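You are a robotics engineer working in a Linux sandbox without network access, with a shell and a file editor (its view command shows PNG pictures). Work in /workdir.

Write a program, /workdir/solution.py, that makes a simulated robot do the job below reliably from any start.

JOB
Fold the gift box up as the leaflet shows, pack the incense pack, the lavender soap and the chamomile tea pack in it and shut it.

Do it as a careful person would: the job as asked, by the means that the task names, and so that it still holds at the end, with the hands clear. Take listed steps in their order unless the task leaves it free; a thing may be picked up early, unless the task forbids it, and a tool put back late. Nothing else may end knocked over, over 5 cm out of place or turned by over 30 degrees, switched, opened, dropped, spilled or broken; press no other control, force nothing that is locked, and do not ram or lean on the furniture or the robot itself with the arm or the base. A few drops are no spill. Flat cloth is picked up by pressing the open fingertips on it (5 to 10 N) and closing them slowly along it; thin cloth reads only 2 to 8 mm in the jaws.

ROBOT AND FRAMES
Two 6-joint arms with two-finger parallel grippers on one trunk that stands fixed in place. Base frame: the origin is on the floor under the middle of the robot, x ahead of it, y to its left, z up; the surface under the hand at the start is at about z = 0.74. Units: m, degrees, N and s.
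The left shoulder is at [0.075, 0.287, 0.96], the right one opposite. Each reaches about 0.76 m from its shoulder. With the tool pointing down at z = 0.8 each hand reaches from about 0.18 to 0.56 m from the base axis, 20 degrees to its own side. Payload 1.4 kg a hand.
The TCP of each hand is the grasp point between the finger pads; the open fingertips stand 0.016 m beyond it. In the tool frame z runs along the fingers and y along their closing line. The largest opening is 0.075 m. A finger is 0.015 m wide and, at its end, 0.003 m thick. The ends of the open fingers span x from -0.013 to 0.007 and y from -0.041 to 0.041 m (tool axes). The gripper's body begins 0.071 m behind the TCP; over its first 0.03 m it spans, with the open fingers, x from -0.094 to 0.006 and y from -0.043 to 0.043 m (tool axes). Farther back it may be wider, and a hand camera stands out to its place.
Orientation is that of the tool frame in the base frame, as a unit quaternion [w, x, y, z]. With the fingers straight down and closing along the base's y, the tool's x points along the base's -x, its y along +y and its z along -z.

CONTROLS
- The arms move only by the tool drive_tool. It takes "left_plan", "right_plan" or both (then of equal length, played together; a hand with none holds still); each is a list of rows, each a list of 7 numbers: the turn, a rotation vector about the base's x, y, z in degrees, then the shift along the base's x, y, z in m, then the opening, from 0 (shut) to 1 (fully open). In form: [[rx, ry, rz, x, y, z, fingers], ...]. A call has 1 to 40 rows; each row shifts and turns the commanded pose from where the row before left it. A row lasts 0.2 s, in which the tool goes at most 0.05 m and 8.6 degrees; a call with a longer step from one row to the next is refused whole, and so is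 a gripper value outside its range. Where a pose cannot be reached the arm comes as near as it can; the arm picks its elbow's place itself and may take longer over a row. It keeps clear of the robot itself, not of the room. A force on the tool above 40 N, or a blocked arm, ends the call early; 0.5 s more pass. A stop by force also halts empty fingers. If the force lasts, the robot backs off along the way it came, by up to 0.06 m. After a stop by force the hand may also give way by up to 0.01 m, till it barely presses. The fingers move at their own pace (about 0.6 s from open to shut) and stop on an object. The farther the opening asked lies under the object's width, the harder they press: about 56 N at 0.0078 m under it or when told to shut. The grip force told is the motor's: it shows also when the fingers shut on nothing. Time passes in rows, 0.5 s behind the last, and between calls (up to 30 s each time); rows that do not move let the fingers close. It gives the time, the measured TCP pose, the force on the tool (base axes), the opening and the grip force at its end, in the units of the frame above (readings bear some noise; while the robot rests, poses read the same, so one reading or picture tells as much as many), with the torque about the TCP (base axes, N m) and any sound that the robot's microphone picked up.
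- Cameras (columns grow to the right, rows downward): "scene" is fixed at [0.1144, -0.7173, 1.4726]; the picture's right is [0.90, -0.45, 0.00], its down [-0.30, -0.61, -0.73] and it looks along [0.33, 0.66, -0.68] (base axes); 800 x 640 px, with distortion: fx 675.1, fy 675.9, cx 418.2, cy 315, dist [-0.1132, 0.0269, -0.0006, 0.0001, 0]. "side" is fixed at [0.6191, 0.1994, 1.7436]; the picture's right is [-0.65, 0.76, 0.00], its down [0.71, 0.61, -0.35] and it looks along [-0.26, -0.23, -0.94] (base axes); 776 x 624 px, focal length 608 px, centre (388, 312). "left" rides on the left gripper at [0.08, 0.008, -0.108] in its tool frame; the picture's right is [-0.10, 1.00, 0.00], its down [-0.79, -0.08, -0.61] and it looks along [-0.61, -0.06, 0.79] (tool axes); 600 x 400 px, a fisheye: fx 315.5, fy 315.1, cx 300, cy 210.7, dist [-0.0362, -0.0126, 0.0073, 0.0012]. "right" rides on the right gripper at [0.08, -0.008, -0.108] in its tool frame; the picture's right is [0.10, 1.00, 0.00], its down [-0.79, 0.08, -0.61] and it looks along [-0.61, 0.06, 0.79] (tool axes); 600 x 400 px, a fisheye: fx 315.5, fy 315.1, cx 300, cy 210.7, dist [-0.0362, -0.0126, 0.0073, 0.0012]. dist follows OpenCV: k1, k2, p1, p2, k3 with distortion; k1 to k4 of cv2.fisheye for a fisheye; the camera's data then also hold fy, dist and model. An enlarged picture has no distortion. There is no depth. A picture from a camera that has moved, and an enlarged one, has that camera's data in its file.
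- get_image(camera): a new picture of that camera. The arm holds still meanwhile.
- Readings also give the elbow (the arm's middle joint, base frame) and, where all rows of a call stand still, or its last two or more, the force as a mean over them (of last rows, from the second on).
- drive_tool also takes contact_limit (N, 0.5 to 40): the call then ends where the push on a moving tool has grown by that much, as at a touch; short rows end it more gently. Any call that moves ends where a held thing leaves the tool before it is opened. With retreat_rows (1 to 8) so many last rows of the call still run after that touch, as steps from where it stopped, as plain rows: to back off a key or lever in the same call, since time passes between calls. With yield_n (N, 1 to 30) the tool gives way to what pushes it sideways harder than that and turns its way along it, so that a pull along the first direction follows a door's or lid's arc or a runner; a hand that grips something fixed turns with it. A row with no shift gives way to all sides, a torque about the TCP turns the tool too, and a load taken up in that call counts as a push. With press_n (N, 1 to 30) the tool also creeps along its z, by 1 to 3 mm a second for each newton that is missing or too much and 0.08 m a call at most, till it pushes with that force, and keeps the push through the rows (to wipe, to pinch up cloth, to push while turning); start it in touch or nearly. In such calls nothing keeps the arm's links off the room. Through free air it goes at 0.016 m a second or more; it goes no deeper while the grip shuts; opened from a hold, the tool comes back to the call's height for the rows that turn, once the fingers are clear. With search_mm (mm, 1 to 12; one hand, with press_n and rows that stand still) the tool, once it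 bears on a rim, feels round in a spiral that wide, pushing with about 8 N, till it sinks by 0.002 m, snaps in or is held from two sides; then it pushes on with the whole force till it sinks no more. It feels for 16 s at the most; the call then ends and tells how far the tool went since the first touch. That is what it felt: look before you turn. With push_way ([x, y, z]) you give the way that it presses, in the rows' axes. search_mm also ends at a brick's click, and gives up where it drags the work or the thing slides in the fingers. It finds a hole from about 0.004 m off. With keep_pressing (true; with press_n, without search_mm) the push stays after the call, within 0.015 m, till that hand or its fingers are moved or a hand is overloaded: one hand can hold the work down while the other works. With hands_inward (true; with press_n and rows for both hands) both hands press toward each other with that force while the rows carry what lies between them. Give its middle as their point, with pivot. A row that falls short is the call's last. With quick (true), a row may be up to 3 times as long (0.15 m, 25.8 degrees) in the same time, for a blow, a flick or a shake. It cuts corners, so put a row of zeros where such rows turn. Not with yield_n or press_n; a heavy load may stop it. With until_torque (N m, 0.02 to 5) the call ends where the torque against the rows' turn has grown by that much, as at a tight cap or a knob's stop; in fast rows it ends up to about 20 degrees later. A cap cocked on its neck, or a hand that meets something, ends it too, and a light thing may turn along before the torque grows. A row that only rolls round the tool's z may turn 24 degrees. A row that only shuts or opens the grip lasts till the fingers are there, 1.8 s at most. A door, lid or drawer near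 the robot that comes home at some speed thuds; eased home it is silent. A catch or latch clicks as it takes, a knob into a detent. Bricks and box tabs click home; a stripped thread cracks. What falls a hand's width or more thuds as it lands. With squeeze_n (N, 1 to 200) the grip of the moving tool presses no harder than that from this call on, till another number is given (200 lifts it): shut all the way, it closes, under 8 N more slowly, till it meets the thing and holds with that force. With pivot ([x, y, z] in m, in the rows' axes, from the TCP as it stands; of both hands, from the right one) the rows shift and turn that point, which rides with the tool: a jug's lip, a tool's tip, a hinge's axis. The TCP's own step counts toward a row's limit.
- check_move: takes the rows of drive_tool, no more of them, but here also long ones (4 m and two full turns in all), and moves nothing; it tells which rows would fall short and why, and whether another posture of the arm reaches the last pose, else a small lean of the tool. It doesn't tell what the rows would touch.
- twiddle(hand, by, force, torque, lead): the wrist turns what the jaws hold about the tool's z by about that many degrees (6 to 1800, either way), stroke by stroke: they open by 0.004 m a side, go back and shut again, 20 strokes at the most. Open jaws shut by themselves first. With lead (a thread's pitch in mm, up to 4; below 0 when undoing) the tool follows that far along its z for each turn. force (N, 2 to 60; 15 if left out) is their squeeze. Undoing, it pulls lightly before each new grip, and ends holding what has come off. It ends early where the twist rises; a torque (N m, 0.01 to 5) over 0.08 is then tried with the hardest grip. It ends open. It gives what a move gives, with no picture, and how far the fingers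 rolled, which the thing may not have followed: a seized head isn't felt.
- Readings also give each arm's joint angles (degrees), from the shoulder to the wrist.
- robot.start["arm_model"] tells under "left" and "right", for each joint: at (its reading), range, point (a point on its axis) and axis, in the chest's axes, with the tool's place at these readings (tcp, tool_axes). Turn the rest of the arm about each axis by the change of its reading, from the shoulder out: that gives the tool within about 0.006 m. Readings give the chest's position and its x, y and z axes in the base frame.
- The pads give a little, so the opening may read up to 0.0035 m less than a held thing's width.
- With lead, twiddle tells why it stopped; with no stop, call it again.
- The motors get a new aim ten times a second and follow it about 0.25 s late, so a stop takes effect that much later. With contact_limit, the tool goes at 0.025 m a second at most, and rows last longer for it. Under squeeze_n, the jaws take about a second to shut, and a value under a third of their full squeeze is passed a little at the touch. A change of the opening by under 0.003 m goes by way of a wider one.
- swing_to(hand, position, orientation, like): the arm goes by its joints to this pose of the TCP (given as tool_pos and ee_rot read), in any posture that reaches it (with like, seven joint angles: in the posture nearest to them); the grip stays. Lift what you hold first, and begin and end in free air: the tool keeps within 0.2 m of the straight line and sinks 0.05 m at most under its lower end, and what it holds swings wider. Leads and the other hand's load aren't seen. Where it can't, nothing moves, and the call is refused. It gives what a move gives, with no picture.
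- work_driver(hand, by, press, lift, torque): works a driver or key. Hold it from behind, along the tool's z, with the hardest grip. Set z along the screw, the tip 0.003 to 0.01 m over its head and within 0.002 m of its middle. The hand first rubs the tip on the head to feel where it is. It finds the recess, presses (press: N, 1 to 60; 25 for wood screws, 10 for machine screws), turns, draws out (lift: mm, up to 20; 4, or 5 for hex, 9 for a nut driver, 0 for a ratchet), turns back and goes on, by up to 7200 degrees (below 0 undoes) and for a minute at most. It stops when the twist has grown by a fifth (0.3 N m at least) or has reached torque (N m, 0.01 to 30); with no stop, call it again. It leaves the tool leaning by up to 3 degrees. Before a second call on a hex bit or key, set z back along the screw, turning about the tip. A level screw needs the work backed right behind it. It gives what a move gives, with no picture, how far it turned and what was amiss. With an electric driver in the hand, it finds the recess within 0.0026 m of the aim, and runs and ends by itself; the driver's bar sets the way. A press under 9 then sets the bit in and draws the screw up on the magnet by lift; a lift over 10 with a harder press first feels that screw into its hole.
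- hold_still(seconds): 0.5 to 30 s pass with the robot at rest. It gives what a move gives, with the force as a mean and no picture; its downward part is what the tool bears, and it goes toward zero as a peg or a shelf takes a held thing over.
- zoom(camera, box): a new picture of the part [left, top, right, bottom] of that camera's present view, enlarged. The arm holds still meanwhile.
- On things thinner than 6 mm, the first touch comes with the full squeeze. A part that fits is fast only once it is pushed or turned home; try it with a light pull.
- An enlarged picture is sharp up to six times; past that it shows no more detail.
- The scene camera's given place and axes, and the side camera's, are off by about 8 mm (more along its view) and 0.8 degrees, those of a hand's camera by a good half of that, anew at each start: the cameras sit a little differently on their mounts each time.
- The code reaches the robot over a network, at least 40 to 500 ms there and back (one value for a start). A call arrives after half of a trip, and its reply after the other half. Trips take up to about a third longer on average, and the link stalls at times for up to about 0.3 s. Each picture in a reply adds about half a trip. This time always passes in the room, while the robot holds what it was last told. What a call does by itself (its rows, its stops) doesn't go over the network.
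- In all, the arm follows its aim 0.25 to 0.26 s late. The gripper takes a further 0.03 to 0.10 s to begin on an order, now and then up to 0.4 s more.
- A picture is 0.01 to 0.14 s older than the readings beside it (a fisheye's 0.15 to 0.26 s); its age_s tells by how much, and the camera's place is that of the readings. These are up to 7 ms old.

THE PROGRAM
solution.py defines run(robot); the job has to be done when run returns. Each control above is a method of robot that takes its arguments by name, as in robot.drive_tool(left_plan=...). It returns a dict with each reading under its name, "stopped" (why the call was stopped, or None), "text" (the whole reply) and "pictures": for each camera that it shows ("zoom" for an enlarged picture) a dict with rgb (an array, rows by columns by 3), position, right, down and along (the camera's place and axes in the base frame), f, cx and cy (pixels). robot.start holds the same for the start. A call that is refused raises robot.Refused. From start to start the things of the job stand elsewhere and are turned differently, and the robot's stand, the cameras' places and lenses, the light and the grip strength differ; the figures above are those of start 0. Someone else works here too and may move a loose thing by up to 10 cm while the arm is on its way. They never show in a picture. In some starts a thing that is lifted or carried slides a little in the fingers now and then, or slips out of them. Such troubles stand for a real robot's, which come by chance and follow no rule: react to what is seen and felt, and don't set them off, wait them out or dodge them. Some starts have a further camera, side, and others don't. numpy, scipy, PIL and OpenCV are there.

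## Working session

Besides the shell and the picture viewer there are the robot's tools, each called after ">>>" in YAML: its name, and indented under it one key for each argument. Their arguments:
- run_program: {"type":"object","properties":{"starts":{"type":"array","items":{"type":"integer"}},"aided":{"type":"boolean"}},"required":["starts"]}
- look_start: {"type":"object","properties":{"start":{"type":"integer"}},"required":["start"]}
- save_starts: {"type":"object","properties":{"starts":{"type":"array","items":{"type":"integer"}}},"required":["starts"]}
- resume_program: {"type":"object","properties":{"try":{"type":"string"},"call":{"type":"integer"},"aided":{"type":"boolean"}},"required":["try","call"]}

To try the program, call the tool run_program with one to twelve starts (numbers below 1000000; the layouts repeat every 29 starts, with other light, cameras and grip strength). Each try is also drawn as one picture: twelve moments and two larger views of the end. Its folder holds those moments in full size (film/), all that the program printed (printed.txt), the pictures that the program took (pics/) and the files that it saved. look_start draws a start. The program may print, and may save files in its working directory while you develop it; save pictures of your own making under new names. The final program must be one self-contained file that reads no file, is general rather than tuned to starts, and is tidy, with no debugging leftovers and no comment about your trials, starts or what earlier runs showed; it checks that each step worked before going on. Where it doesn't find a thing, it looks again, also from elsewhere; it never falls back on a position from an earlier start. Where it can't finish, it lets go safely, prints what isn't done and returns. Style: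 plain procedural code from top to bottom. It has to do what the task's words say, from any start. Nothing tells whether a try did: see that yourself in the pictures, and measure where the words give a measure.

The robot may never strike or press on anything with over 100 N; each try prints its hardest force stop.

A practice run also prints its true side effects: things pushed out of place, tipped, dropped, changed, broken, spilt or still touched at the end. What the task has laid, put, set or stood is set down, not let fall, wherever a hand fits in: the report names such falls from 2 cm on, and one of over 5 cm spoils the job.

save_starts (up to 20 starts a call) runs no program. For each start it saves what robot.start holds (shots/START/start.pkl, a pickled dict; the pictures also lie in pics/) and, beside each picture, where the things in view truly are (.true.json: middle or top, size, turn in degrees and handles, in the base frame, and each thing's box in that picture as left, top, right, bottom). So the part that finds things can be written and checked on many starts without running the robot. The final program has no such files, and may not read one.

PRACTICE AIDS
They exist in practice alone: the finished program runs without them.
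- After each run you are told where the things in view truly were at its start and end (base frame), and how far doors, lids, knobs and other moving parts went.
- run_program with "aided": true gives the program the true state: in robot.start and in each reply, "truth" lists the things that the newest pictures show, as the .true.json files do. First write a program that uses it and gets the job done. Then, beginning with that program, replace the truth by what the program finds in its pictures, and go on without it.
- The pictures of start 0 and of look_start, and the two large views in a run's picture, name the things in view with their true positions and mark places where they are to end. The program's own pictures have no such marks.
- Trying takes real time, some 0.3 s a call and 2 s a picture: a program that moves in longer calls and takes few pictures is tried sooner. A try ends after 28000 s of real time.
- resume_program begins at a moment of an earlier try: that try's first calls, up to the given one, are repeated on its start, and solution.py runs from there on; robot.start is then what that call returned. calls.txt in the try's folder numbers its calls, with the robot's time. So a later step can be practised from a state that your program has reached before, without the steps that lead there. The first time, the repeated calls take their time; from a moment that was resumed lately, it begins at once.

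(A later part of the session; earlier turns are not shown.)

>>> run_program:
  starts: [2,14,6,15,16,17,18,19]
  aided: true

```text
start 2: the program ran to its end; ended at 1044 s after 527 calls; force stops 0; side effects: none; picture: runs/068_start2/film.png
truly, at the start (base frame, m): gift box middle [0.264, -0.024, 0.741], turned 17.0 degrees; incense pack middle [0.617, -0.342, 0.75], turned 22.0 degrees; gift box inside top [0.263, -0.023, 0.743], turned 17.0 degrees; lavender soap middle [0.484, 0.299, 0.75], turned -2.0 degrees; chamomile tea pack middle [0.359, 0.354, 0.75], turned -130.0 degrees; gift box front wall middle [0.295, -0.125, 0.741], turned to -0.0 degrees (shut 90.0, open 0.0); gift box wall top middle [0.304, -0.151, 0.741], turned to -0.0 degrees (shut 90.0, open 0.0); gift box left side middle [0.153, -0.059, 0.741], turned to 0.0 degrees (shut 90.0, open 0.0); gift box left front ear middle [0.186, -0.161, 0.741], turned to -0.0 degrees (shut 90.0, open 0.0); gift box inner wall middle [0.312, -0.177, 0.741], turned to -0.0 degrees (shut 90.0, open 0.0); gift box right side middle [0.374, 0.01, 0.741], turned to 0.0 degrees (shut 90.0, open 0.0); gift box right front ear middle [0.406, -0.092, 0.741], turned to -0.0 degrees (shut 90.0, open 0.0); gift box back wall middle [0.232, 0.077, 0.741], turned to -0.0 degrees (shut 90.0, open 0.0); gift box left back ear middle [0.122, 0.042, 0.741], turned to 0.0 degrees (shut 90.0, open 0.0); gift box right back ear middle [0.343, 0.111, 0.741], turned to 0.0 degrees (shut 90.0, open 0.0); gift box lid middle [0.202, 0.173, 0.741], turned to -0.0 degrees (shut 90.0, open 0.0)
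truly, at the end (base frame, m): gift box middle [0.374, -0.036, 0.741], turned 15.0 degrees; incense pack middle [0.364, 0.018, 0.753], turned 16.0 degrees; gift box inside top [0.373, -0.035, 0.743], turned 15.0 degrees; lavender soap middle [0.416, -0.037, 0.753], turned -75.0 degrees; chamomile tea pack middle [0.341, -0.058, 0.753], turned 104.0 degrees; gift box left front ear middle [0.334, -0.129, 0.766], turned to 89.6 degrees (shut 90.0, open 0.0); gift box wall top middle [0.394, -0.112, 0.79], turned to 78.5 degrees (shut 90.0, open 0.0); gift box front wall middle [0.395, -0.115, 0.766], turned to 89.5 degrees (shut 90.0, open 0.0); gift box inner wall middle [0.393, -0.108, 0.767], turned to 100.4 degrees (shut 90.0, open 0.0); gift box lid flap middle [0.392, -0.104, 0.768], turned to 86.3 degrees (shut 90.0, open 0.0); gift box left side middle [0.285, -0.061, 0.766], turned to 89.4 degrees (shut 90.0, open 0.0); gift box left lid wing middle [0.288, -0.056, 0.77], turned to 87.8 degrees (shut 90.0, open 0.0); gift box right front ear middle [0.455, -0.095, 0.766], turned to 89.6 degrees (shut 90.0, open 0.0); gift box lid middle [0.372, -0.03, 0.788], turned to 93.4 degrees (shut 90.0, open 0.0); gift box back wall middle [0.352, 0.043, 0.766], turned to 87.4 degrees (shut 90.0, open 0.0); gift box right back ear middle [0.415, 0.057, 0.766], turned to 89.4 degrees (shut 90.0, open 0.0)
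truly, parts that move: gift box front wall turns from 90 (shut) to 0 (open) degrees: -0 at the start, -4.1 to 90.9 on the way, 89.5 at the end; gift box wall top turns from 90 (shut) to 0 (open) degrees: -0 at the start, -0.2 to 96.5 on the way, 78.5 at the end; gift box left side turns from 90 (shut) to 0 (open) degrees: 0 at the start, 0 to 145.3 on the way, 89.4 at the end; gift box left front ear turns from 90 (shut) to 0 (open) degrees: -0 at the start, -21.1 to 150.6 on the way, 89.6 at the end; gift box inner wall turns from 90 (shut) to 0 (open) degrees: -0 at the start, -0 to 109.9 on the way, 100.4 at the end; gift box right side turns from 90 (shut) to 0 (open) degrees: 0 at the start, 0 to 143.3 on the way, 89.4 at the end; gift box right front ear turns from 90 (shut) to 0 (open) degrees: -0 at the start, -15 to 147 on the way, 89.6 at the end; gift box back wall turns from 90 (shut) to 0 (open) degrees: -0 at the start, -2 to 87.4 on the way, 87.4 at the end
fold the ears in: the arm cannot follow its path
The gift box is folded, packed and shut.

start 14: the program ran to its end; ended at 1092 s after 486 calls; force stops 0; side effects: none; picture: runs/068_start14/film.png
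truly, at the start (base frame, m): gift box middle [0.376, -0.025, 0.741], turned 38.0 degrees; incense pack middle [0.407, -0.29, 0.75], turned -155.0 degrees; gift box inside top [0.375, -0.023, 0.743], turned 38.0 degrees; lavender soap middle [0.623, 0.206, 0.75], turned -23.0 degrees; chamomile tea pack middle [0.477, 0.365, 0.75], turned -57.0 degrees; gift box left side middle [0.285, -0.096, 0.741], turned to 0.0 degrees (shut 90.0, open 0.0); gift box left front ear middle [0.352, -0.18, 0.741], turned to -0.0 degrees (shut 90.0, open 0.0); gift box front wall middle [0.441, -0.108, 0.741], turned to -0.0 degrees (shut 90.0, open 0.0); gift box lid middle [0.248, 0.137, 0.741], turned to -0.0 degrees (shut 90.0, open 0.0); gift box wall top middle [0.458, -0.129, 0.741], turned to -0.0 degrees (shut 90.0, open 0.0); gift box left back ear middle [0.22, -0.014, 0.741], turned to 0.0 degrees (shut 90.0, open 0.0); gift box right lid wing middle [0.329, 0.205, 0.741], turned to 0.0 degrees (shut 90.0, open 0.0); gift box back wall middle [0.31, 0.058, 0.741], turned to -0.0 degrees (shut 90.0, open 0.0); gift box right back ear middle [0.401, 0.13, 0.741], turned to 0.0 degrees (shut 90.0, open 0.0); gift box inner wall middle [0.475, -0.15, 0.741], turned to -0.0 degrees (shut 90.0, open 0.0); gift box lid flap middle [0.188, 0.213, 0.741], turned to 0.0 degrees (shut 90.0, open 0.0)
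truly, at the end (base frame, m): gift box middle [0.387, -0.052, 0.741], turned 7.0 degrees; gift box inside top [0.387, -0.05, 0.743], turned 7.0 degrees; lavender soap middle [0.428, -0.062, 0.753], turned -82.0 degrees; chamomile tea pack middle [0.352, -0.077, 0.753], turned -82.0 degrees; gift box left front ear middle [0.335, -0.138, 0.766], turned to 89.6 degrees (shut 90.0, open 0.0); gift box wall top middle [0.397, -0.13, 0.79], turned to 82.1 degrees (shut 90.0, open 0.0); gift box front wall middle [0.397, -0.133, 0.766], turned to 89.5 degrees (shut 90.0, open 0.0); gift box inner wall middle [0.396, -0.126, 0.767], turned to 96.9 degrees (shut 90.0, open 0.0); gift box lid flap middle [0.396, -0.122, 0.764], turned to 85.1 degrees (shut 90.0, open 0.0); gift box left side middle [0.296, -0.064, 0.766], turned to 89.6 degrees (shut 90.0, open 0.0); gift box left lid wing middle [0.299, -0.059, 0.768], turned to 87.8 degrees (shut 90.0, open 0.0); gift box right front ear middle [0.459, -0.122, 0.766], turned to 89.6 degrees (shut 90.0, open 0.0); gift box lid middle [0.386, -0.045, 0.787], turned to 94.6 degrees (shut 90.0, open 0.0); gift box back wall middle [0.376, 0.03, 0.766], turned to 87.5 degrees (shut 90.0, open 0.0); gift box left back ear middle [0.313, 0.017, 0.766], turned to 89.6 degrees (shut 90.0, open 0.0); gift box right back ear middle [0.441, 0.034, 0.766], turned to 89.5 degrees (shut 90.0, open 0.0)
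truly, parts that move: gift box left side turns from 90 (shut) to 0 (open) degrees: 0 at the start, 0 to 146.5 on the way, 89.6 at the end; gift box left front ear turns from 90 (shut) to 0 (open) degrees: -0 at the start, -24.2 to 146.9 on the way, 89.6 at the end; gift box front wall turns from 90 (shut) to 0 (open) degrees: -0 at the start, -5 to 90.6 on the way, 89.5 at the end; gift box lid turns from 90 (shut) to 0 (open) degrees: -0 at the start, -0.9 to 94.6 on the way, 94.6 at the end; gift box wall top turns from 90 (shut) to 0 (open) degrees: -0 at the start, -0.1 to 98.2 on the way, 82.1 at the end; gift box left back ear turns from 90 (shut) to 0 (open) degrees: 0 at the start, -24.6 to 148.8 on the way, 89.6 at the end; gift box right lid wing turns from 90 (shut) to 0 (open) degrees: 0 at the start, -0.4 to 153.9 on the way, 88.7 at the end; gift box back wall turns from 90 (shut) to 0 (open) degrees: -0 at the start, -1.5 to 90.5 on the way, 87.5 at the end
The gift box is folded, packed and shut.

start 6: the program ran to its end; ended at 1126 s after 577 calls; force stops 1, the hardest at 40 N; side effects: none; picture: runs/068_start6/film.png
truly, at the start (base frame, m): gift box middle [0.309, -0.069, 0.741], turned 22.0 degrees; incense pack middle [0.638, -0.322, 0.75], turned 168.0 degrees; gift box inside top [0.309, -0.067, 0.743], turned 22.0 degrees; lavender soap middle [0.229, 0.347, 0.75], turned -73.0 degrees; chamomile tea pack middle [0.466, 0.374, 0.75], turned -74.0 degrees; gift box front wall middle [0.35, -0.166, 0.741], turned to -0.0 degrees (shut 90.0, open 0.0); gift box wall top middle [0.36, -0.192, 0.741], turned to -0.0 degrees (shut 90.0, open 0.0); gift box right side middle [0.416, -0.024, 0.741], turned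 to 0.0 degrees (shut 90.0, open 0.0); gift box left side middle [0.203, -0.113, 0.741], turned to 0.0 degrees (shut 90.0, open 0.0); gift box inner wall middle [0.371, -0.217, 0.741], turned to 0.0 degrees (shut 90.0, open 0.0); gift box back wall middle [0.269, 0.029, 0.741], turned to -0.0 degrees (shut 90.0, open 0.0); gift box right front ear middle [0.457, -0.124, 0.741], turned to -0.0 degrees (shut 90.0, open 0.0); gift box right lid wing middle [0.327, 0.165, 0.741], turned to 0.0 degrees (shut 90.0, open 0.0); gift box left front ear middle [0.244, -0.212, 0.741], turned to -0.0 degrees (shut 90.0, open 0.0); gift box lid middle [0.231, 0.122, 0.741], turned to 0.0 degrees (shut 90.0, open 0.0); gift box right back ear middle [0.376, 0.073, 0.741], turned to 0.0 degrees (shut 90.0, open 0.0)
truly, at the end (base frame, m): gift box middle [0.383, -0.05, 0.741], turned 11.0 degrees; incense pack middle [0.375, -0.001, 0.753], turned -168.0 degrees; gift box inside top [0.382, -0.048, 0.743], turned 11.0 degrees; lavender soap middle [0.423, -0.059, 0.753], turned -80.0 degrees; chamomile tea pack middle [0.349, -0.073, 0.753], turned 101.0 degrees; gift box left front ear middle [0.336, -0.138, 0.766], turned to 89.6 degrees (shut 90.0, open 0.0); gift box wall top middle [0.397, -0.127, 0.79], turned to 79.8 degrees (shut 90.0, open 0.0); gift box front wall middle [0.398, -0.13, 0.766], turned to 89.5 degrees (shut 90.0, open 0.0); gift box inner wall middle [0.397, -0.123, 0.767], turned to 99.2 degrees (shut 90.0, open 0.0); gift box lid flap middle [0.396, -0.119, 0.763], turned to 84.8 degrees (shut 90.0, open 0.0); gift box left side middle [0.293, -0.067, 0.766], turned to 89.7 degrees (shut 90.0, open 0.0); gift box left lid wing middle [0.296, -0.061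, 0.768], turned to 87.8 degrees (shut 90.0, open 0.0); gift box right front ear middle [0.458, -0.115, 0.766], turned to 89.6 degrees (shut 90.0, open 0.0); gift box lid middle [0.381, -0.043, 0.786], turned to 94.9 degrees (shut 90.0, open 0.0); gift box back wall middle [0.367, 0.031, 0.766], turned to 87.5 degrees (shut 90.0, open 0.0); gift box left back ear middle [0.304, 0.015, 0.766], turned to 89.4 degrees (shut 90.0, open 0.0)
truly, parts that move: gift box front wall turns from 90 (shut) to 0 (open) degrees: -0 at the start, -3.8 to 90.6 on the way, 89.5 at the end; gift box wall top turns from 90 (shut) to 0 (open) degrees: -0 at the start, -0.1 to 97.8 on the way, 79.8 at the end; gift box right side turns from 90 (shut) to 0 (open) degrees: 0 at the start, 0 to 150.4 on the way, 89.8 at the end; gift box left side turns from 90 (shut) to 0 (open) degrees: 0 at the start, 0 to 146.2 on the way, 89.7 at the end; gift box inner wall turns from 90 (shut) to 0 (open) degrees: 0 at the start, 0 to 110.8 on the way, 99.2 at the end; gift box back wall turns from 90 (shut) to 0 (open) degrees: -0 at the start, -4.4 to 90.5 on the way, 87.5 at the end; gift box right front ear turns from 90 (shut) to 0 (open) degrees: -0 at the start, -37.6 to 148.3 on the way, 89.6 at the end; gift box right lid wing turns from 90 (shut) to 0 (open) degrees: 0 at the start, 0 to 153.7 on the way, 88 at the end
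fold the far side up: the ear slid out of the fingers
fold the near side up: the arm met something
The gift box is folded, packed and shut.

start 15: the program ran to its end; ended at 1092 s after 526 calls; force stops 0; side effects: none; picture: runs/068_start15/film.png
truly, at the start (base frame, m): gift box middle [0.399, -0.129, 0.741], turned 33.0 degrees; incense pack middle [0.585, -0.463, 0.75], turned 164.0 degrees; gift box inside top [0.399, -0.128, 0.743], turned 33.0 degrees; lavender soap middle [0.626, 0.024, 0.75], turned 8.0 degrees; chamomile tea pack middle [0.473, 0.271, 0.75], turned -13.0 degrees; gift box left side middle [0.303, -0.193, 0.741], turned to 0.0 degrees (shut 90.0, open 0.0); gift box left front ear middle [0.361, -0.282, 0.741], turned to -0.0 degrees (shut 90.0, open 0.0); gift box front wall middle [0.457, -0.218, 0.741], turned to -0.0 degrees (shut 90.0, open 0.0); gift box left back ear middle [0.245, -0.104, 0.741], turned to 0.0 degrees (shut 90.0, open 0.0); gift box wall top middle [0.472, -0.241, 0.741], turned to -0.0 degrees (shut 90.0, open 0.0); gift box inner wall middle [0.487, -0.264, 0.741], turned to -0.0 degrees (shut 90.0, open 0.0); gift box back wall middle [0.342, -0.041, 0.741], turned to -0.0 degrees (shut 90.0, open 0.0); gift box right side middle [0.496, -0.066, 0.741], turned to 0.0 degrees (shut 90.0, open 0.0); gift box right front ear middle [0.555, -0.156, 0.741], turned to -0.0 degrees (shut 90.0, open 0.0); gift box left lid wing middle [0.197, -0.012, 0.741], turned to 0.0 degrees (shut 90.0, open 0.0); gift box right back ear middle [0.439, 0.022, 0.741], turned to 0.0 degrees (shut 90.0, open 0.0)
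truly, at the end (base frame, m): gift box middle [0.38, -0.039, 0.741], turned 10.0 degrees; incense pack middle [0.368, 0.015, 0.753], turned -170.0 degrees; gift box inside top [0.38, -0.037, 0.743], turned 10.0 degrees; lavender soap middle [0.424, -0.049, 0.753], turned -79.0 degrees; chamomile tea pack middle [0.345, -0.059, 0.753], turned -80.0 degrees; gift box left front ear middle [0.333, -0.127, 0.766], turned to 89.6 degrees (shut 90.0, open 0.0); gift box wall top middle [0.394, -0.116, 0.79], turned to 80.7 degrees (shut 90.0, open 0.0); gift box front wall middle [0.395, -0.119, 0.766], turned to 89.5 degrees (shut 90.0, open 0.0); gift box inner wall middle [0.393, -0.112, 0.767], turned to 98.4 degrees (shut 90.0, open 0.0); gift box lid flap middle [0.393, -0.108, 0.764], turned to 85.3 degrees (shut 90.0, open 0.0); gift box left side middle [0.29, -0.055, 0.766], turned to 89.6 degrees (shut 90.0, open 0.0); gift box left lid wing middle [0.294, -0.05, 0.768], turned to 89.5 degrees (shut 90.0, open 0.0); gift box right front ear middle [0.455, -0.105, 0.766], turned to 89.6 degrees (shut 90.0, open 0.0); gift box lid middle [0.379, -0.032, 0.786], turned to 94.5 degrees (shut 90.0, open 0.0); gift box back wall middle [0.366, 0.042, 0.766], turned to 87.9 degrees (shut 90.0, open 0.0); gift box left back ear middle [0.303, 0.027, 0.766], turned to 90.2 degrees (shut 90.0, open 0.0)
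truly, parts that move: gift box left side turns from 90 (shut) to 0 (open) degrees: 0 at the start, 0 to 146.5 on the way, 89.6 at the end; gift box left front ear turns from 90 (shut) to 0 (open) degrees: -0 at the start, -24.3 to 148.3 on the way, 89.6 at the end; gift box front wall turns from 90 (shut) to 0 (open) degrees: -0 at the start, -4.1 to 90.7 on the way, 89.5 at the end; gift box left back ear turns from 90 (shut) to 0 (open) degrees: 0 at the start, -24.7 to 148.3 on the way, 90.2 at the end; gift box wall top turns from 90 (shut) to 0 (open) degrees: -0 at the start, -0.2 to 98 on the way, 80.7 at the end; gift box inner wall turns from 90 (shut) to 0 (open) degrees: -0 at the start, -0 to 111.9 on the way, 98.4 at the end; gift box back wall turns from 90 (shut) to 0 (open) degrees: -0 at the start, -1.5 to 90.5 on the way, 87.9 at the end; gift box right side turns from 90 (shut) to 0 (open) degrees: 0 at the start, 0 to 148.7 on the way, 89.6 at the end
clear the lavender soap out of the way: a finger landed on something
The gift box is folded, packed and shut.

start 16: the program ran to its end; ended at 1149 s after 498 calls; force stops 0; side effects: none; picture: runs/068_start16/film.png
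truly, at the start (base frame, m): gift box middle [0.312, -0.115, 0.741], turned 15.0 degrees; incense pack middle [0.343, -0.404, 0.75], turned 60.0 degrees; gift box inside top [0.311, -0.114, 0.743], turned 15.0 degrees; lavender soap middle [0.504, 0.176, 0.75], turned 2.0 degrees; chamomile tea pack middle [0.381, 0.228, 0.75], turned 117.0 degrees; gift box front wall middle [0.339, -0.217, 0.741], turned to -0.0 degrees (shut 90.0, open 0.0); gift box wall top middle [0.347, -0.244, 0.741], turned to -0.0 degrees (shut 90.0, open 0.0); gift box inner wall middle [0.354, -0.27, 0.741], turned to 0.0 degrees (shut 90.0, open 0.0); gift box right front ear middle [0.451, -0.189, 0.741], turned to -0.0 degrees (shut 90.0, open 0.0); gift box left front ear middle [0.228, -0.249, 0.741], turned to -0.0 degrees (shut 90.0, open 0.0); gift box lid middle [0.258, 0.084, 0.741], turned to 0.0 degrees (shut 90.0, open 0.0); gift box right side middle [0.423, -0.085, 0.741], turned to 0.0 degrees (shut 90.0, open 0.0); gift box back wall middle [0.284, -0.013, 0.741], turned to -0.0 degrees (shut 90.0, open 0.0); gift box left side middle [0.2, -0.146, 0.741], turned to 0.0 degrees (shut 90.0, open 0.0); gift box left lid wing middle [0.155, 0.059, 0.741], turned to 0.0 degrees (shut 90.0, open 0.0); gift box right lid wing middle [0.358, 0.114, 0.741], turned to 0.0 degrees (shut 90.0, open 0.0)
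truly, at the end (base frame, m): gift box middle [0.377, -0.043, 0.741], turned 11.0 degrees; incense pack middle [0.37, 0.012, 0.753], turned 11.0 degrees; gift box inside top [0.376, -0.042, 0.743], turned 11.0 degrees; lavender soap middle [0.417, -0.052, 0.753], turned -78.0 degrees; chamomile tea pack middle [0.345, -0.065, 0.753], turned 100.0 degrees; gift box left front ear middle [0.331, -0.132, 0.766], turned to 89.6 degrees (shut 90.0, open 0.0); gift box wall top middle [0.392, -0.12, 0.79], turned to 79.9 degrees (shut 90.0, open 0.0); gift box front wall middle [0.393, -0.124, 0.766], turned to 89.5 degrees (shut 90.0, open 0.0); gift box inner wall middle [0.391, -0.117, 0.767], turned to 99.1 degrees (shut 90.0, open 0.0); gift box lid flap middle [0.391, -0.112, 0.764], turned to 85.1 degrees (shut 90.0, open 0.0); gift box left side middle [0.287, -0.061, 0.766], turned to 89.8 degrees (shut 90.0, open 0.0); gift box left lid wing middle [0.29, -0.056, 0.768], turned to 88.7 degrees (shut 90.0, open 0.0); gift box right front ear middle [0.453, -0.108, 0.766], turned to 89.6 degrees (shut 90.0, open 0.0); gift box lid middle [0.375, -0.036, 0.787], turned to 94.6 degrees (shut 90.0, open 0.0); gift box back wall middle [0.361, 0.038, 0.766], turned to 87.5 degrees (shut 90.0, open 0.0); gift box left back ear middle [0.298, 0.021, 0.766], turned to 89.4 degrees (shut 90.0, open 0.0)
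truly, parts that move: gift box front wall turns from 90 (shut) to 0 (open) degrees: -0 at the start, -1.3 to 90.6 on the way, 89.5 at the end; gift box wall top turns from 90 (shut) to 0 (open) degrees: -0 at the start, -0.1 to 97.8 on the way, 79.9 at the end; gift box inner wall turns from 90 (shut) to 0 (open) degrees: 0 at the start, 0 to 109.5 on the way, 99.1 at the end; gift box right front ear turns from 90 (shut) to 0 (open) degrees: -0 at the start, -28.7 to 149.6 on the way, 89.6 at the end; gift box left front ear turns from 90 (shut) to 0 (open) degrees: -0 at the start, -27.9 to 147.9 on the way, 89.6 at the end; gift box lid turns from 90 (shut) to 0 (open) degrees: 0 at the start, -0.8 to 94.6 on the way, 94.6 at the end; gift box right side turns from 90 (shut) to 0 (open) degrees: 0 at the start, -0.1 to 148.4 on the way, 89.7 at the end; gift box back wall turns from 90 (shut) to 0 (open) degrees: -0 at the start, -1.5 to 90.3 on the way, 87.5 at the end
The gift box is folded, packed and shut.

start 17: the program ran to its end; ended at 1162 s after 565 calls; force stops 0; side effects: none; picture: runs/068_start17/film.png
truly, at the start (base frame, m): gift box middle [0.437, -0.092, 0.741], turned 13.0 degrees; incense pack middle [0.551, -0.36, 0.75], turned 59.0 degrees; gift box inside top [0.437, -0.091, 0.743], turned 13.0 degrees; lavender soap middle [0.644, 0.256, 0.75], turned 103.0 degrees; chamomile tea pack middle [0.477, 0.294, 0.75], turned 168.0 degrees; gift box left side middle [0.325, -0.119, 0.741], turned to 0.0 degrees (shut 90.0, open 0.0); gift box left front ear middle [0.35, -0.223, 0.741], turned to -0.0 degrees (shut 90.0, open 0.0); gift box left back ear middle [0.301, -0.016, 0.741], turned to 0.0 degrees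 (shut 90.0, open 0.0); gift box front wall middle [0.462, -0.195, 0.741], turned to -0.0 degrees (shut 90.0, open 0.0); gift box back wall middle [0.413, 0.011, 0.741], turned to -0.0 degrees (shut 90.0, open 0.0); gift box wall top middle [0.468, -0.222, 0.741], turned to -0.0 degrees (shut 90.0, open 0.0); gift box inner wall middle [0.474, -0.248, 0.741], turned to 0.0 degrees (shut 90.0, open 0.0); gift box left lid wing middle [0.287, 0.087, 0.741], turned to 0.0 degrees (shut 90.0, open 0.0); gift box lid flap middle [0.368, 0.202, 0.741], turned to 0.0 degrees (shut 90.0, open 0.0); gift box lid middle [0.39, 0.108, 0.741], turned to 0.0 degrees (shut 90.0, open 0.0); gift box right side middle [0.55, -0.066, 0.741], turned to 0.0 degrees (shut 90.0, open 0.0)
truly, at the end (base frame, m): gift box middle [0.387, -0.047, 0.741], turned 9.0 degrees; incense pack middle [0.376, 0.007, 0.753], turned 9.0 degrees; gift box inside top [0.387, -0.046, 0.743], turned 9.0 degrees; lavender soap middle [0.428, -0.051, 0.753], turned 100.0 degrees; chamomile tea pack middle [0.355, -0.073, 0.753], turned 100.0 degrees; gift box left front ear middle [0.338, -0.135, 0.766], turned to 89.6 degrees (shut 90.0, open 0.0); gift box wall top middle [0.4, -0.125, 0.79], turned to 80.9 degrees (shut 90.0, open 0.0); gift box front wall middle [0.401, -0.128, 0.766], turned to 89.5 degrees (shut 90.0, open 0.0); gift box inner wall middle [0.399, -0.121, 0.767], turned to 98.1 degrees (shut 90.0, open 0.0); gift box lid flap middle [0.399, -0.117, 0.763], turned to 85.0 degrees (shut 90.0, open 0.0); gift box left side middle [0.297, -0.062, 0.766], turned to 89.6 degrees (shut 90.0, open 0.0); gift box left lid wing middle [0.3, -0.057, 0.768], turned to 88.8 degrees (shut 90.0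, open 0.0); gift box right front ear middle [0.462, -0.115, 0.766], turned to 89.6 degrees (shut 90.0, open 0.0); gift box lid middle [0.386, -0.041, 0.786], turned to 94.8 degrees (shut 90.0, open 0.0); gift box back wall middle [0.374, 0.034, 0.766], turned to 87.7 degrees (shut 90.0, open 0.0); gift box left back ear middle [0.311, 0.019, 0.766], turned to 89.4 degrees (shut 90.0, open 0.0)
truly, parts that move: gift box left side turns from 90 (shut) to 0 (open) degrees: 0 at the start, 0 to 144.4 on the way, 89.6 at the end; gift box left front ear turns from 90 (shut) to 0 (open) degrees: -0 at the start, -18.8 to 136.7 on the way, 89.6 at the end; gift box left back ear turns from 90 (shut) to 0 (open) degrees: 0 at the start, -19.1 to 148 on the way, 89.4 at the end; gift box front wall turns from 90 (shut) to 0 (open) degrees: -0 at the start, -2.3 to 91.4 on the way, 89.5 at the end; gift box back wall turns from 90 (shut) to 0 (open) degrees: -0 at the start, -4.6 to 90.5 on the way, 87.7 at the end; gift box wall top turns from 90 (shut) to 0 (open) degrees: -0 at the start, -0.1 to 95.5 on the way, 80.9 at the end; gift box inner wall turns from 90 (shut) to 0 (open) degrees: 0 at the start, 0 to 105.2 on the way, 98.1 at the end; gift box left lid wing turns from 90 (shut) to 0 (open) degrees: 0 at the start, 0 to 151.7 on the way, 88.8 at the end
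clear the lavender soap out of the way: it has come down on something
fold the ears in: the arm cannot follow its path
The gift box is folded, packed and shut.

start 18: the program ran to its end; ended at 1136 s after 488 calls; force stops 0; side effects: none; picture: runs/068_start18/film.png
truly, at the start (base frame, m): gift box middle [0.306, -0.067, 0.741], turned -17.0 degrees; incense pack middle [0.473, -0.315, 0.75], turned 50.0 degrees; gift box inside top [0.307, -0.065, 0.743], turned -17.0 degrees; lavender soap middle [0.669, 0.239, 0.75], turned -59.0 degrees; chamomile tea pack middle [0.517, 0.336, 0.75], turned 136.0 degrees; gift box front wall middle [0.275, -0.168, 0.741], turned to -0.0 degrees (shut 90.0, open 0.0); gift box wall top middle [0.267, -0.194, 0.741], turned to -0.0 degrees (shut 90.0, open 0.0); gift box inner wall middle [0.259, -0.22, 0.741], turned to 0.0 degrees (shut 90.0, open 0.0); gift box right front ear middle [0.385, -0.203, 0.741], turned to -0.0 degrees (shut 90.0, open 0.0); gift box right side middle [0.417, -0.101, 0.741], turned to 0.0 degrees (shut 90.0, open 0.0); gift box left front ear middle [0.164, -0.136, 0.741], turned to -0.0 degrees (shut 90.0, open 0.0); gift box left side middle [0.195, -0.033, 0.741], turned to 0.0 degrees (shut 90.0, open 0.0); gift box back wall middle [0.337, 0.034, 0.741], turned to -0.0 degrees (shut 90.0, open 0.0); gift box right back ear middle [0.447, 0.0, 0.741], turned to 0.0 degrees (shut 90.0, open 0.0); gift box left back ear middle [0.227, 0.068, 0.741], turned to 0.0 degrees (shut 90.0, open 0.0); gift box lid middle [0.367, 0.131, 0.741], turned to 0.0 degrees (shut 90.0, open 0.0)
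truly, at the end (base frame, m): gift box middle [0.378, -0.04, 0.741], turned 13.0 degrees; incense pack middle [0.365, 0.012, 0.753], turned 14.0 degrees; gift box inside top [0.378, -0.038, 0.743], turned 13.0 degrees; lavender soap middle [0.419, -0.041, 0.753], turned -77.0 degrees; chamomile tea pack middle [0.346, -0.062, 0.753], turned 103.0 degrees; gift box left front ear middle [0.335, -0.13, 0.766], turned to 89.6 degrees (shut 90.0, open 0.0); gift box wall top middle [0.396, -0.116, 0.79], turned to 80.9 degrees (shut 90.0, open 0.0); gift box front wall middle [0.397, -0.119, 0.766], turned to 89.5 degrees (shut 90.0, open 0.0); gift box inner wall middle [0.395, -0.112, 0.767], turned to 98.1 degrees (shut 90.0, open 0.0); gift box lid flap middle [0.394, -0.108, 0.765], turned to 85.2 degrees (shut 90.0, open 0.0); gift box left side middle [0.289, -0.061, 0.766], turned to 89.6 degrees (shut 90.0, open 0.0); gift box left lid wing middle [0.292, -0.055, 0.768], turned to 88.3 degrees (shut 90.0, open 0.0); gift box right front ear middle [0.457, -0.102, 0.766], turned to 89.6 degrees (shut 90.0, open 0.0); gift box lid middle [0.376, -0.033, 0.787], turned to 94.5 degrees (shut 90.0, open 0.0); gift box back wall middle [0.359, 0.041, 0.766], turned to 87.5 degrees (shut 90.0, open 0.0); gift box left back ear middle [0.297, 0.022, 0.766], turned to 89.4 degrees (shut 90.0, open 0.0)
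truly, parts that move: gift box front wall turns from 90 (shut) to 0 (open) degrees: -0 at the start, -2 to 90.7 on the way, 89.5 at the end; gift box wall top turns from 90 (shut) to 0 (open) degrees: -0 at the start, -0.3 to 98.1 on the way, 80.9 at the end; gift box inner wall turns from 90 (shut) to 0 (open) degrees: 0 at the start, 0 to 110.8 on the way, 98.1 at the end; gift box right front ear turns from 90 (shut) to 0 (open) degrees: -0 at the start, -29.4 to 148.6 on the way, 89.6 at the end; gift box right side turns from 90 (shut) to 0 (open) degrees: 0 at the start, 0 to 148.6 on the way, 90 at the end; gift box left front ear turns from 90 (shut) to 0 (open) degrees: -0 at the start, -21.9 to 149.7 on the way, 89.6 at the end; gift box left side turns from 90 (shut) to 0 (open) degrees: 0 at the start, 0 to 145.6 on the way, 89.6 at the end; gift box back wall turns from 90 (shut) to 0 (open) degrees: -0 at the start, -1.5 to 90.5 on the way, 87.5 at the end
The gift box is folded, packed and shut.

start 19: the program ran to its end; ended at 1156 s after 479 calls; force stops 0; side effects: none; picture: runs/068_start19/film.png
truly, at the start (base frame, m): gift box middle [0.299, -0.202, 0.741], turned -7.0 degrees; incense pack middle [0.407, -0.483, 0.75], turned -87.0 degrees; gift box inside top [0.299, -0.2, 0.743], turned -7.0 degrees; lavender soap middle [0.55, -0.018, 0.75], turned -85.0 degrees; chamomile tea pack middle [0.399, 0.216, 0.75], turned 176.0 degrees; gift box right front ear middle [0.4, -0.323, 0.741], turned to -0.0 degrees (shut 90.0, open 0.0); gift box inner wall middle [0.279, -0.361, 0.741], turned to 0.0 degrees (shut 90.0, open 0.0); gift box wall top middle [0.283, -0.334, 0.741], turned to -0.0 degrees (shut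 90.0, open 0.0); gift box front wall middle [0.286, -0.307, 0.741], turned to -0.0 degrees (shut 90.0, open 0.0); gift box lid middle [0.324, 0.003, 0.741], turned to 0.0 degrees (shut 90.0, open 0.0); gift box left lid wing middle [0.22, 0.019, 0.741], turned to 0.0 degrees (shut 90.0, open 0.0); gift box back wall middle [0.312, -0.097, 0.741], turned to -0.0 degrees (shut 90.0, open 0.0); gift box lid flap middle [0.335, 0.098, 0.741], turned to 0.0 degrees (shut 90.0, open 0.0); gift box left back ear middle [0.197, -0.083, 0.741], turned to 0.0 degrees (shut 90.0, open 0.0); gift box right side middle [0.414, -0.216, 0.741], turned to 0.0 degrees (shut 90.0, open 0.0); gift box right lid wing middle [0.429, -0.007, 0.741], turned to 0.0 degrees (shut 90.0, open 0.0)
truly, at the end (base frame, m): gift box middle [0.38, -0.033, 0.741], turned 10.0 degrees; incense pack middle [0.37, 0.019, 0.753], turned 10.0 degrees; lavender soap middle [0.422, -0.043, 0.753], turned -79.0 degrees; chamomile tea pack middle [0.35, -0.054, 0.753], turned 100.0 degrees; gift box left front ear middle [0.332, -0.121, 0.766], turned to 89.6 degrees (shut 90.0, open 0.0); gift box wall top middle [0.394, -0.11, 0.79], turned to 80.4 degrees (shut 90.0, open 0.0); gift box front wall middle [0.394, -0.113, 0.766], turned to 89.5 degrees (shut 90.0, open 0.0); gift box inner wall middle [0.393, -0.106, 0.767], turned to 98.6 degrees (shut 90.0, open 0.0); gift box lid flap middle [0.392, -0.102, 0.766], turned to 85.8 degrees (shut 90.0, open 0.0); gift box left side middle [0.29, -0.049, 0.766], turned to 89.6 degrees (shut 90.0, open 0.0); gift box left lid wing middle [0.293, -0.044, 0.769], turned to 87.8 degrees (shut 90.0, open 0.0); gift box right front ear middle [0.455, -0.099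, 0.765], turned to 89.6 degrees (shut 90.0, open 0.0); gift box back wall middle [0.365, 0.049, 0.766], turned to 87.4 degrees (shut 90.0, open 0.0); gift box lid middle [0.379, -0.026, 0.788], turned to 93.9 degrees (shut 90.0, open 0.0); gift box left back ear middle [0.302, 0.033, 0.766], turned to 89.4 degrees (shut 90.0, open 0.0); gift box right lid wing middle [0.465, -0.013, 0.769], turned to 88.6 degrees (shut 90.0, open 0.0)
truly, parts that move: gift box right front ear turns from 90 (shut) to 0 (open) degrees: -0 at the start, -31.5 to 149.4 on the way, 89.6 at the end; gift box inner wall turns from 90 (shut) to 0 (open) degrees: 0 at the start, 0 to 108.6 on the way, 98.6 at the end; gift box wall top turns from 90 (shut) to 0 (open) degrees: -0 at the start, -0.1 to 98.2 on the way, 80.4 at the end; gift box front wall turns from 90 (shut) to 0 (open) degrees: -0 at the start, -2.9 to 90.7 on the way, 89.5 at the end; gift box lid turns from 90 (shut) to 0 (open) degrees: 0 at the start, -1.3 to 93.9 on the way, 93.9 at the end; gift box left lid wing turns from 90 (shut) to 0 (open) degrees: 0 at the start, -0.8 to 148.5 on the way, 87.8 at the end; gift box back wall turns from 90 (shut) to 0 (open) degrees: -0 at the start, -4 to 87.4 on the way, 87.4 at the end; gift box lid flap turns from 90 (shut) to 0 (open) degrees: 0 at the start, -19.9 to 127.5 on the way, 85.8 at the end
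The gift box is folded, packed and shut.
```

```bash
cd /workdir; cp -r fin w/fin_068; for s in 2 17; do echo "--- $s"; grep -n '!!' -B9 -A3 runs/068_start$s/log.txt | cut -c1-190; done
```

```text
--- 2
102-440 jaws r w24.0 tip -59,78,30 e 2,-3,1 F 0,-1,0 | side-87 rear-86
103-454 look#46 l n79 b0.01 d -10,3,-2 t 1,-3,0 side+89(85) side-86(87) rear+-12(-1) est 380,-106,12 true 382,-111,11
104-458 jaws l w1.8 tip 105,115,39 e 3,-5,8 F 3,-6,4 | front-4 inner2 side+88 rear+-13
105-472 dwell l w1.7 tip 74,45,41 e 3,4,10 F -1,2,3 | front1 inner0 side+90 rear+152
106-476 jaws l w24.1 tip 54,85,35 e 4,3,4 F -2,1,1 | side+86 rear+88
107-476 >> left (row 1: joint 4 at its end (1 is at the shoulder); short by 0.017 m and 0.0 degrees)
108-477 >> left (row 2: joint 4 at its end (1 is at the shoulder); short by 0.016 m and 1.0 degrees)
109-478 >> left (row 2: joint 4 at its end (1 is at the shoulder); short by 0.02 m and 1.0 degrees)
110-479 >> left (row 1: joint 4 at its end (1 is at the shoulder); short by 0.009 m and 0.0 degrees)
111:480 !! the arm cannot follow its path
112-480 == fold the ears in 1
113-481 jaws l w39.9 tip 63,75,79 e -1,0,-1 F 0,0,0 | 
114-481 >> left (row 2: joint 4 at its end (1 is at the shoulder); short by 0.015 m and 0.0 degrees)
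--- 17
24-100 jaws r w28.9 tip 53,-282,2 e 0,-3,-1 F 0,0,-1 | 
25-110 jaws r w39.1 tip 74,-331,10 e 2,-2,2 F -1,0,1 | 
26-113 item#20 near incense q0.61 at 585,-400,749,-10 inbox 76,-331,9 err 6,1,-1,0
27-117 == clear the lavender soap out of the way 0
28-124 item#21 near lavende q0.70 at 653,266,750,97 inbox 291,303,10 err 9,10,0,-6
29-127 item#22 near lavende q0.66 at 650,255,753,99 inbox 286,292,13 err 6,-1,3,-4
30-130 item#23 near lavende q0.69 at 652,256,754,-78 inbox 288,294,14 err 8,0,4,-1
31-134 grasp l w74.7 tip 290,293,13 e 4,1,10 F 0,1,1 | 
32-138 jaws l w47.0 tip 292,292,11 e 7,0,9 F -3,0,2 | 
33:146 !! it has come down on something
34-146 == clear the lavender soap out of the way 1
35-148 jaws l w61.7 tip 282,411,23 e 8,-3,13 F -3,-1,4 | 
36-169 find_box [6310, 6316] est 436,-82,14 true 437,-92,13
--
103-466 look#51 r n94 b0.01 d 0,3,2 t 1,-1,-1 side+84(90) side-83(86) ear--7(-7) est 378,-101,12 true 388,-73,14
104-470 jaws r w2.0 tip -94,-107,29 e 2,2,0 F 0,0,0 | side-88 ear-8
105-485 dwell r w2.0 tip -76,-53,31 e 1,-1,2 F 1,0,1 | ear-137
106-489 jaws r w23.9 tip -61,-80,30 e 1,1,1 F 0,0,0 | side-86 ear-74
107-495 look#52 r n29 b0.02 d 37,0,-2 t 3,-2,-8 side+83(90) side-81(86) rear--16(-7) est 378,-101,12 true 368,-62,25
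108-495 >> right(row 4: the arm would meet the robot's body; short by 0.014 m and 0.0 degrees)
109-498 >> right(row 1: the arm would meet the robot's body; short by 0.028 m and 1.0 degrees)
110-498 >> right(row 1: the arm would meet the robot's body; short by 0.028 m and 1.0 degrees)
111-499 >> right(row 1: the arm would meet the robot's body; short by 0.029 m and 1.0 degrees)
112:500 !! the arm cannot follow its path
113-500 == fold the ears in 1
114-527 find_box [5485, 5509] est 362,-43,25 true 368,-61,25
115-535 look#57 r n195 b0.01 d 6,23,0 t 0,0,1 est 362,-43,25 true 368,-61,25
```

```bash
cd /workdir; for s in 6 15; do echo "--- $s"; grep -n '!!' -B11 -A3 runs/068_start$s/log.txt | cut -c1-190; done; grep -h "leant\|STOP\|thud" runs/068_start*/log.txt | cut -c1-120 | awk '{$1="";print}' | sort | uniq -c | sort -rn | head -20
```

```text
--- 6
37-130   s2 99,114,0 l w0.1 tip 99,116,3 e -13,17,9 F -3,4,5 | 
38-130   s2 -31,-198,0 r w0.0 tip -29,-199,3 e 2,7,7 F -1,3,4 | 
39-135 look#23 l n161 b0.00 d 9,-1,0 t 0,0,-2 est 341,-91,15 true 341,-88,17
40-144 look#24 r n73 b0.00 d -4,1,0 t -1,0,0 est 338,-92,17 true 341,-88,17
41-149 look#25 r n64 b0.00 d 0,0,0 t 0,0,0 est 339,-88,18 true 341,-88,17
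42-153 down r w43.3 tip 118,-154,1 e 1,0,10 F 1,-1,4 | 
43-158 look#26 r n67 b0.01 d 0,-1,0 t 0,0,0 est 339,-88,18 true 341,-88,17
44-164 down r w43.3 tip 116,-140,1 e 2,0,10 F -3,0,3 | 
45-164 height -0.6
46-166 jaws r w32.6 tip 119,-140,1 e 4,0,11 F 1,-1,4 | 
47-166 STOP stopped in row 15 (right hand): the held thing left the tool; the commanded
48:170 !! the ear slid out of the fingers
49-170 == fold the far side up 1
50-196 find_box [6336, 6336] est 345,-85,22 true 349,-89,21
51-203 look#31 r n133 b0.02 d -1,0,0 t 1,0,-1 est 345,-85,22 true 349,-89,21
--
76-307 jaws r w40.5 tip 122,-147,19 e 3,-1,3 F 1,0,0 | 
77-312 look#42 l n67 b0.00 d 10,0,0 t 0,0,1 side+68(65) est 345,-86,18 true 347,-83,16
78-330 dwell l w2.5 tip 77,33,19 e 5,-8,14 F 0,2,5 | side+150 back2 ear+-38 rear+-38
79-336 jaws l w40.1 tip 96,41,26 e 3,-1,4 F 0,0,1 | side+89 back-0 ear+-18 rear+-19
80-339 look#43 l n117 b0.00 d -3,3,-1 t 0,-1,0 side-0(0) side+85(89) est 371,-100,-1 true 374,-102,0
81-339 == fold the near side up 0
82-346 look#44 r n71 b0.00 d -1,-2,0 t 1,0,-1 est 374,-104,-1 true 374,-102,0
83-350 look#45 r n65 b0.00 d 0,-1,0 t 0,0,0 est 371,-97,1 true 374,-102,0
84-355 down r w42.5 tip -117,-154,1 e 0,0,1 F 0,-1,6 | 
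85-359 look#46 r n68 b0.00 d 0,-1,0 t 0,0,0 est 371,-97,1 true 374,-102,0
86-361 STOP stopped in row 3 (right hand): the force on the tool passed its limit at 40
87:362 !! the arm met something
88-362 == fold the near side up 1
89-388 find_box [6377, 6374] est 370,-100,0 true 374,-102,-1
90-394 look#51 r n140 b0.00 d -1,-2,0 t 0,0,0 est 370,-100,0 true 374,-102,-1
--- 15
14-61 look#12 r n178 b0.01 d 3,-3,1 t 0,1,0 est 396,-130,35 true 399,-129,33
15-61 bias right [-2.  -1.8 -1.5] [np.float64(1.0), np.float64(1.7)] 0.6
16-63 look#13 r n179 b0.01 d 0,0,0 t 0,0,0 est 393,-129,35 true 399,-129,33
17-81 item#17 survey incense q0.54 at 581,-463,750,-17 inbox -30,-379,10 err -4,0,0,-1
18-81 item#17 survey lavende q0.68 at 631,30,750,9 inbox 283,5,10 err 5,6,0,1
19-81 item#17 survey chamomi q0.74 at 465,277,750,-13 inbox 279,303,10 err -8,6,0,0
20-81 == clear the incense pack out of the way 0
21-81 == clear the lavender soap out of the way 0
22-89 item#18 near lavende q0.59 at 622,23,749,189 inbox 272,5,9 err -4,-1,-1,1
23-93 item#19 near lavende q0.66 at 627,21,748,189 inbox 274,0,8 err 1,-3,-2,1
24-97 grasp l w74.5 tip 278,-1,20 e 2,0,5 F 0,1,0 | 
25:97 !! a finger landed on something
26-97 == clear the lavender soap out of the way 1
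27-120 find_box [6310, 6310] est 397,-124,34 true 399,-129,33
28-120 item#23 survey incense q0.55 at 584,-462,750,-16 inbox -33,-384,10 err -1,1,0,0
      6  STOP stopped in row 3 (right hand): the held thing left the tool; the commanded
      4  STOP stopped in row 2 (right hand): the held thing left the tool; the commanded
      3  STOP stopped in row 4 (right hand): the held thing left the tool; the commanded
      1  STOP stopped in row 5 (right hand): the held thing left the tool; the commanded
      1  STOP stopped in row 3 (right hand): the force on the tool passed its limit at 40
      1  STOP stopped in row 15 (right hand): the held thing left the tool; the commanded
```

```bash
cd /workdir; sed -n 92,106p runs/068_start17/log.txt | cut -c1-190; echo; sed -n 36,52p runs/068_start17/log.txt | cut -c1-190; echo;  sed -n 29,42p runs/068_start15/log.txt | cut -c1-190; echo; sed -n 114,122p runs/068_start2/log.txt | cut -c1-190; sed -n 86,100p runs/068_start6/log.txt | cut -c1-190; grep -n "36[0-2]\.[0-9]" runs/068_start6/calls.txt | cut -c1-260 | head
```

```text
388 jaws l w1.8 tip -105,38,29 e 10,-1,8 F 0,3,3 | side-71 ear--4
389 jaws r w40.9 tip -119,-150,32 e -7,-3,10 F -1,-2,2 | ear--1
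394 look#48 l n46 b0.02 d -4,7,-1 t 1,0,1 side-74(71) est 364,-90,1 true 374,-92,2
412 dwell l w2.1 tip -67,36,17 e 1,-6,8 F -1,1,4 | side-144 ear--19 rear--19 back2
418 jaws l w40.1 tip -97,42,27 e -4,0,0 F 0,1,0 | side-86 ear--7 rear--8 back0
421 look#49 l n113 b0.03 d 3,-4,-1 t -1,-1,-1 side+83(88) side-80(86) est 381,-105,11 true 386,-72,14
421 == fold the ears in 0
435 look#50 r n66 b0.01 d -19,-23,-1 t -1,1,-1 side+83(88) side-81(86) ear+-23(-24) est 378,-101,12 true 386,-72,14
440 jaws r w2.1 tip 110,-119,33 e 1,0,2 F -2,0,1 | back-2 side+90 ear+-22
456 dwell r w2.1 tip 66,-37,38 e -4,5,7 F 0,2,4 | front2 back-5 lid2 ear+149
460 jaws r w24.1 tip 52,-80,36 e 2,2,5 F 1,0,2 | back-1 lid0 ear+86
466 look#51 r n94 b0.01 d 0,3,2 t 1,-1,-1 side+84(90) side-83(86) ear--7(-7) est 378,-101,12 true 388,-73,14
470 jaws r w2.0 tip -94,-107,29 e 2,2,0 F 0,0,0 | side-88 ear-8
485 dwell r w2.0 tip -76,-53,31 e 1,-1,2 F 1,0,1 | ear-137
489 jaws r w23.9 tip -61,-80,30 e 1,1,1 F 0,0,0 | side-86 ear-74

169 find_box [6310, 6316] est 436,-82,14 true 437,-92,13
169 item#27 survey incense q0.84 at 576,-404,750,-11 inbox 60,-346,10 err -3,-3,0,-1
169 item#27 survey lavende q0.86 at 626,372,750,5 inbox 291,396,10 err 9,6,0,-4
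169 item#27 survey chamomi q0.74 at 478,309,750,-14 inbox 133,370,10 err 1,15,0,-2
178 look#28 r n217 b0.00 d 4,14,2 t 0,0,1 est 436,-82,14 true 437,-92,13
183 == clear the chamomile tea pack out of the way 0
188 item#29 near chamomi q0.80 at 482,306,751,-14 inbox 136,382,11 err 5,12,1,-2
192 item#30 near chamomi q0.78 at 481,301,750,-15 inbox 134,377,10 err 4,7,0,-3
195 grasp l w74.9 tip 133,377,6 e 4,0,3 F -1,0,3 | 
198 jaws l w49.8 tip 134,377,5 e 4,1,2 F -2,0,1 | 
206 jaws l w59.9 tip 154,413,8 e 2,0,0 F 0,0,0 | 
209 item#31 near chamomi q0.75 at 497,348,751,185 inbox 160,419,11 err 5,11,1,-3
213 == fold the far side up 0
218 look#32 l n174 b0.00 d 5,13,1 t -1,1,2 est 436,-97,13 true 437,-92,13
224 look#33 r n251 b0.00 d -19,-14,1 t -1,0,-2 est 426,-114,11 true 437,-92,13
224 drag [-72.   34.9] 4 [('l', '93,303,0', -180, '3,0,-9'), ('r', '104,-165,0', -180, '3,0,-9')]
229   s0 l w0.0 tip 95,303,5 e 2,0,12 F -2,2,8 | 

120 item#23 survey lavende q0.54 at 634,33,750,190 inbox 284,-1,10 err 8,9,0,2
120 item#23 survey chamomi q0.58 at 463,278,750,166 inbox 279,297,10 err -10,7,0,-1
129 look#24 r n191 b0.00 d 3,4,1 t 0,0,0 est 397,-124,34 true 399,-129,33
141 item#25 near lavende q0.59 at 624,23,747,189 inbox 274,1,7 err -2,-1,-3,1
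144 item#26 near lavende q0.67 at 629,20,747,190 inbox 275,-4,7 err 3,-4,-3,2
148 grasp l w74.8 tip 277,-5,17 e 2,0,2 F 2,-5,0 | 
152 jaws l w47.0 tip 278,-4,15 e 2,0,0 F 4,-6,1 | 
164 jaws l w57.1 tip 421,246,15 e 0,2,-2 F 1,0,0 | 
166 item#27 near lavende q0.81 at 602,311,746,186 inbox 415,253,6 err -4,-1,-4,0
171 == clear the chamomile tea pack out of the way 0
176 item#28 near chamomi q0.74 at 469,273,751,-13 inbox 283,295,11 err -4,2,1,0
179 item#29 near chamomi q0.78 at 471,272,749,167 inbox 284,292,9 err -2,1,-1,0
183 grasp l w74.9 tip 283,291,5 e 3,0,2 F -1,0,0 | 
186 jaws l w48.7 tip 282,290,3 e 2,-1,1 F -4,4,1 | 

481 >> left (row 2: joint 4 at its end (1 is at the shoulder); short by 0.015 m and 0.0 degrees)
482 >> left (row 1: joint 4 at its end (1 is at the shoulder); short by 0.019 m and 0.0 degrees)
483 >> left (row 1: joint 4 at its end (1 is at the shoulder); short by 0.017 m and 0.0 degrees)
484 >> left (row 1: joint 4 at its end (1 is at the shoulder); short by 0.015 m and 0.0 degrees)
507 find_box [5636, 5632] est 386,-110,6 true 391,-111,8
514 look#51 r n192 b0.00 d -6,6,2 t 0,-1,-1 est 386,-110,6 true 391,-111,8
523 look#52 r n179 b0.00 d -1,-1,2 t -1,-1,0 est 392,-115,7 true 391,-111,8
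530 look#53 l n122 b0.00 d -1,-10,1 t 1,0,-1 est 392,-114,7 true 391,-111,8
530 drag [-9.4 10. ] 4 [('l', '93,303,0', -180, '3,0,-9'), ('r', '0,-199,0', 90, '0,-3,-9')]
361 STOP stopped in row 3 (right hand): the force on the tool passed its limit at 40
362 !! the arm met something
362 == fold the near side up 1
388 find_box [6377, 6374] est 370,-100,0 true 374,-102,-1
394 look#51 r n140 b0.00 d -1,-2,0 t 0,0,0 est 370,-100,0 true 374,-102,-1
403 look#52 l n179 b0.00 d -5,8,1 t 0,0,1 est 371,-97,0 true 374,-102,-1
410 look#53 l n112 b0.00 d 0,2,-2 t 1,0,0 side+85(89) side-3(1) est 371,-106,-1 true 374,-102,-1
420 look#54 r n65 b0.00 d -3,-5,0 t -1,0,-2 est 371,-106,-1 true 374,-102,-1
424 look#55 r n62 b0.00 d 0,0,0 t 0,0,0 est 370,-97,1 true 374,-102,-1
429 down r w42.7 tip -118,-154,1 e 2,-1,4 F -2,-1,10 | 
434 look#56 r n66 b0.00 d 0,0,0 t 0,0,0 est 370,-97,1 true 374,-102,-1
439 down r w42.7 tip -114,-140,1 e 0,0,4 F -3,-1,7 | 
439 height 0.22
441 jaws r w32.9 tip -113,-139,1 e 2,0,3 F -1,0,6 | 
448 look#57 l n91 b0.02 d -1,8,-1 t 0,0,0 side+85(89) side-47(50) est 370,-97,1 true 373,-100,1
234:234 361.0 s drive_tool
235:235 362.2 s drive_tool
```

```bash
cd /workdir; tools/V 068_start15 19 068_start17 23 51 52
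```

```text
(no output)
```

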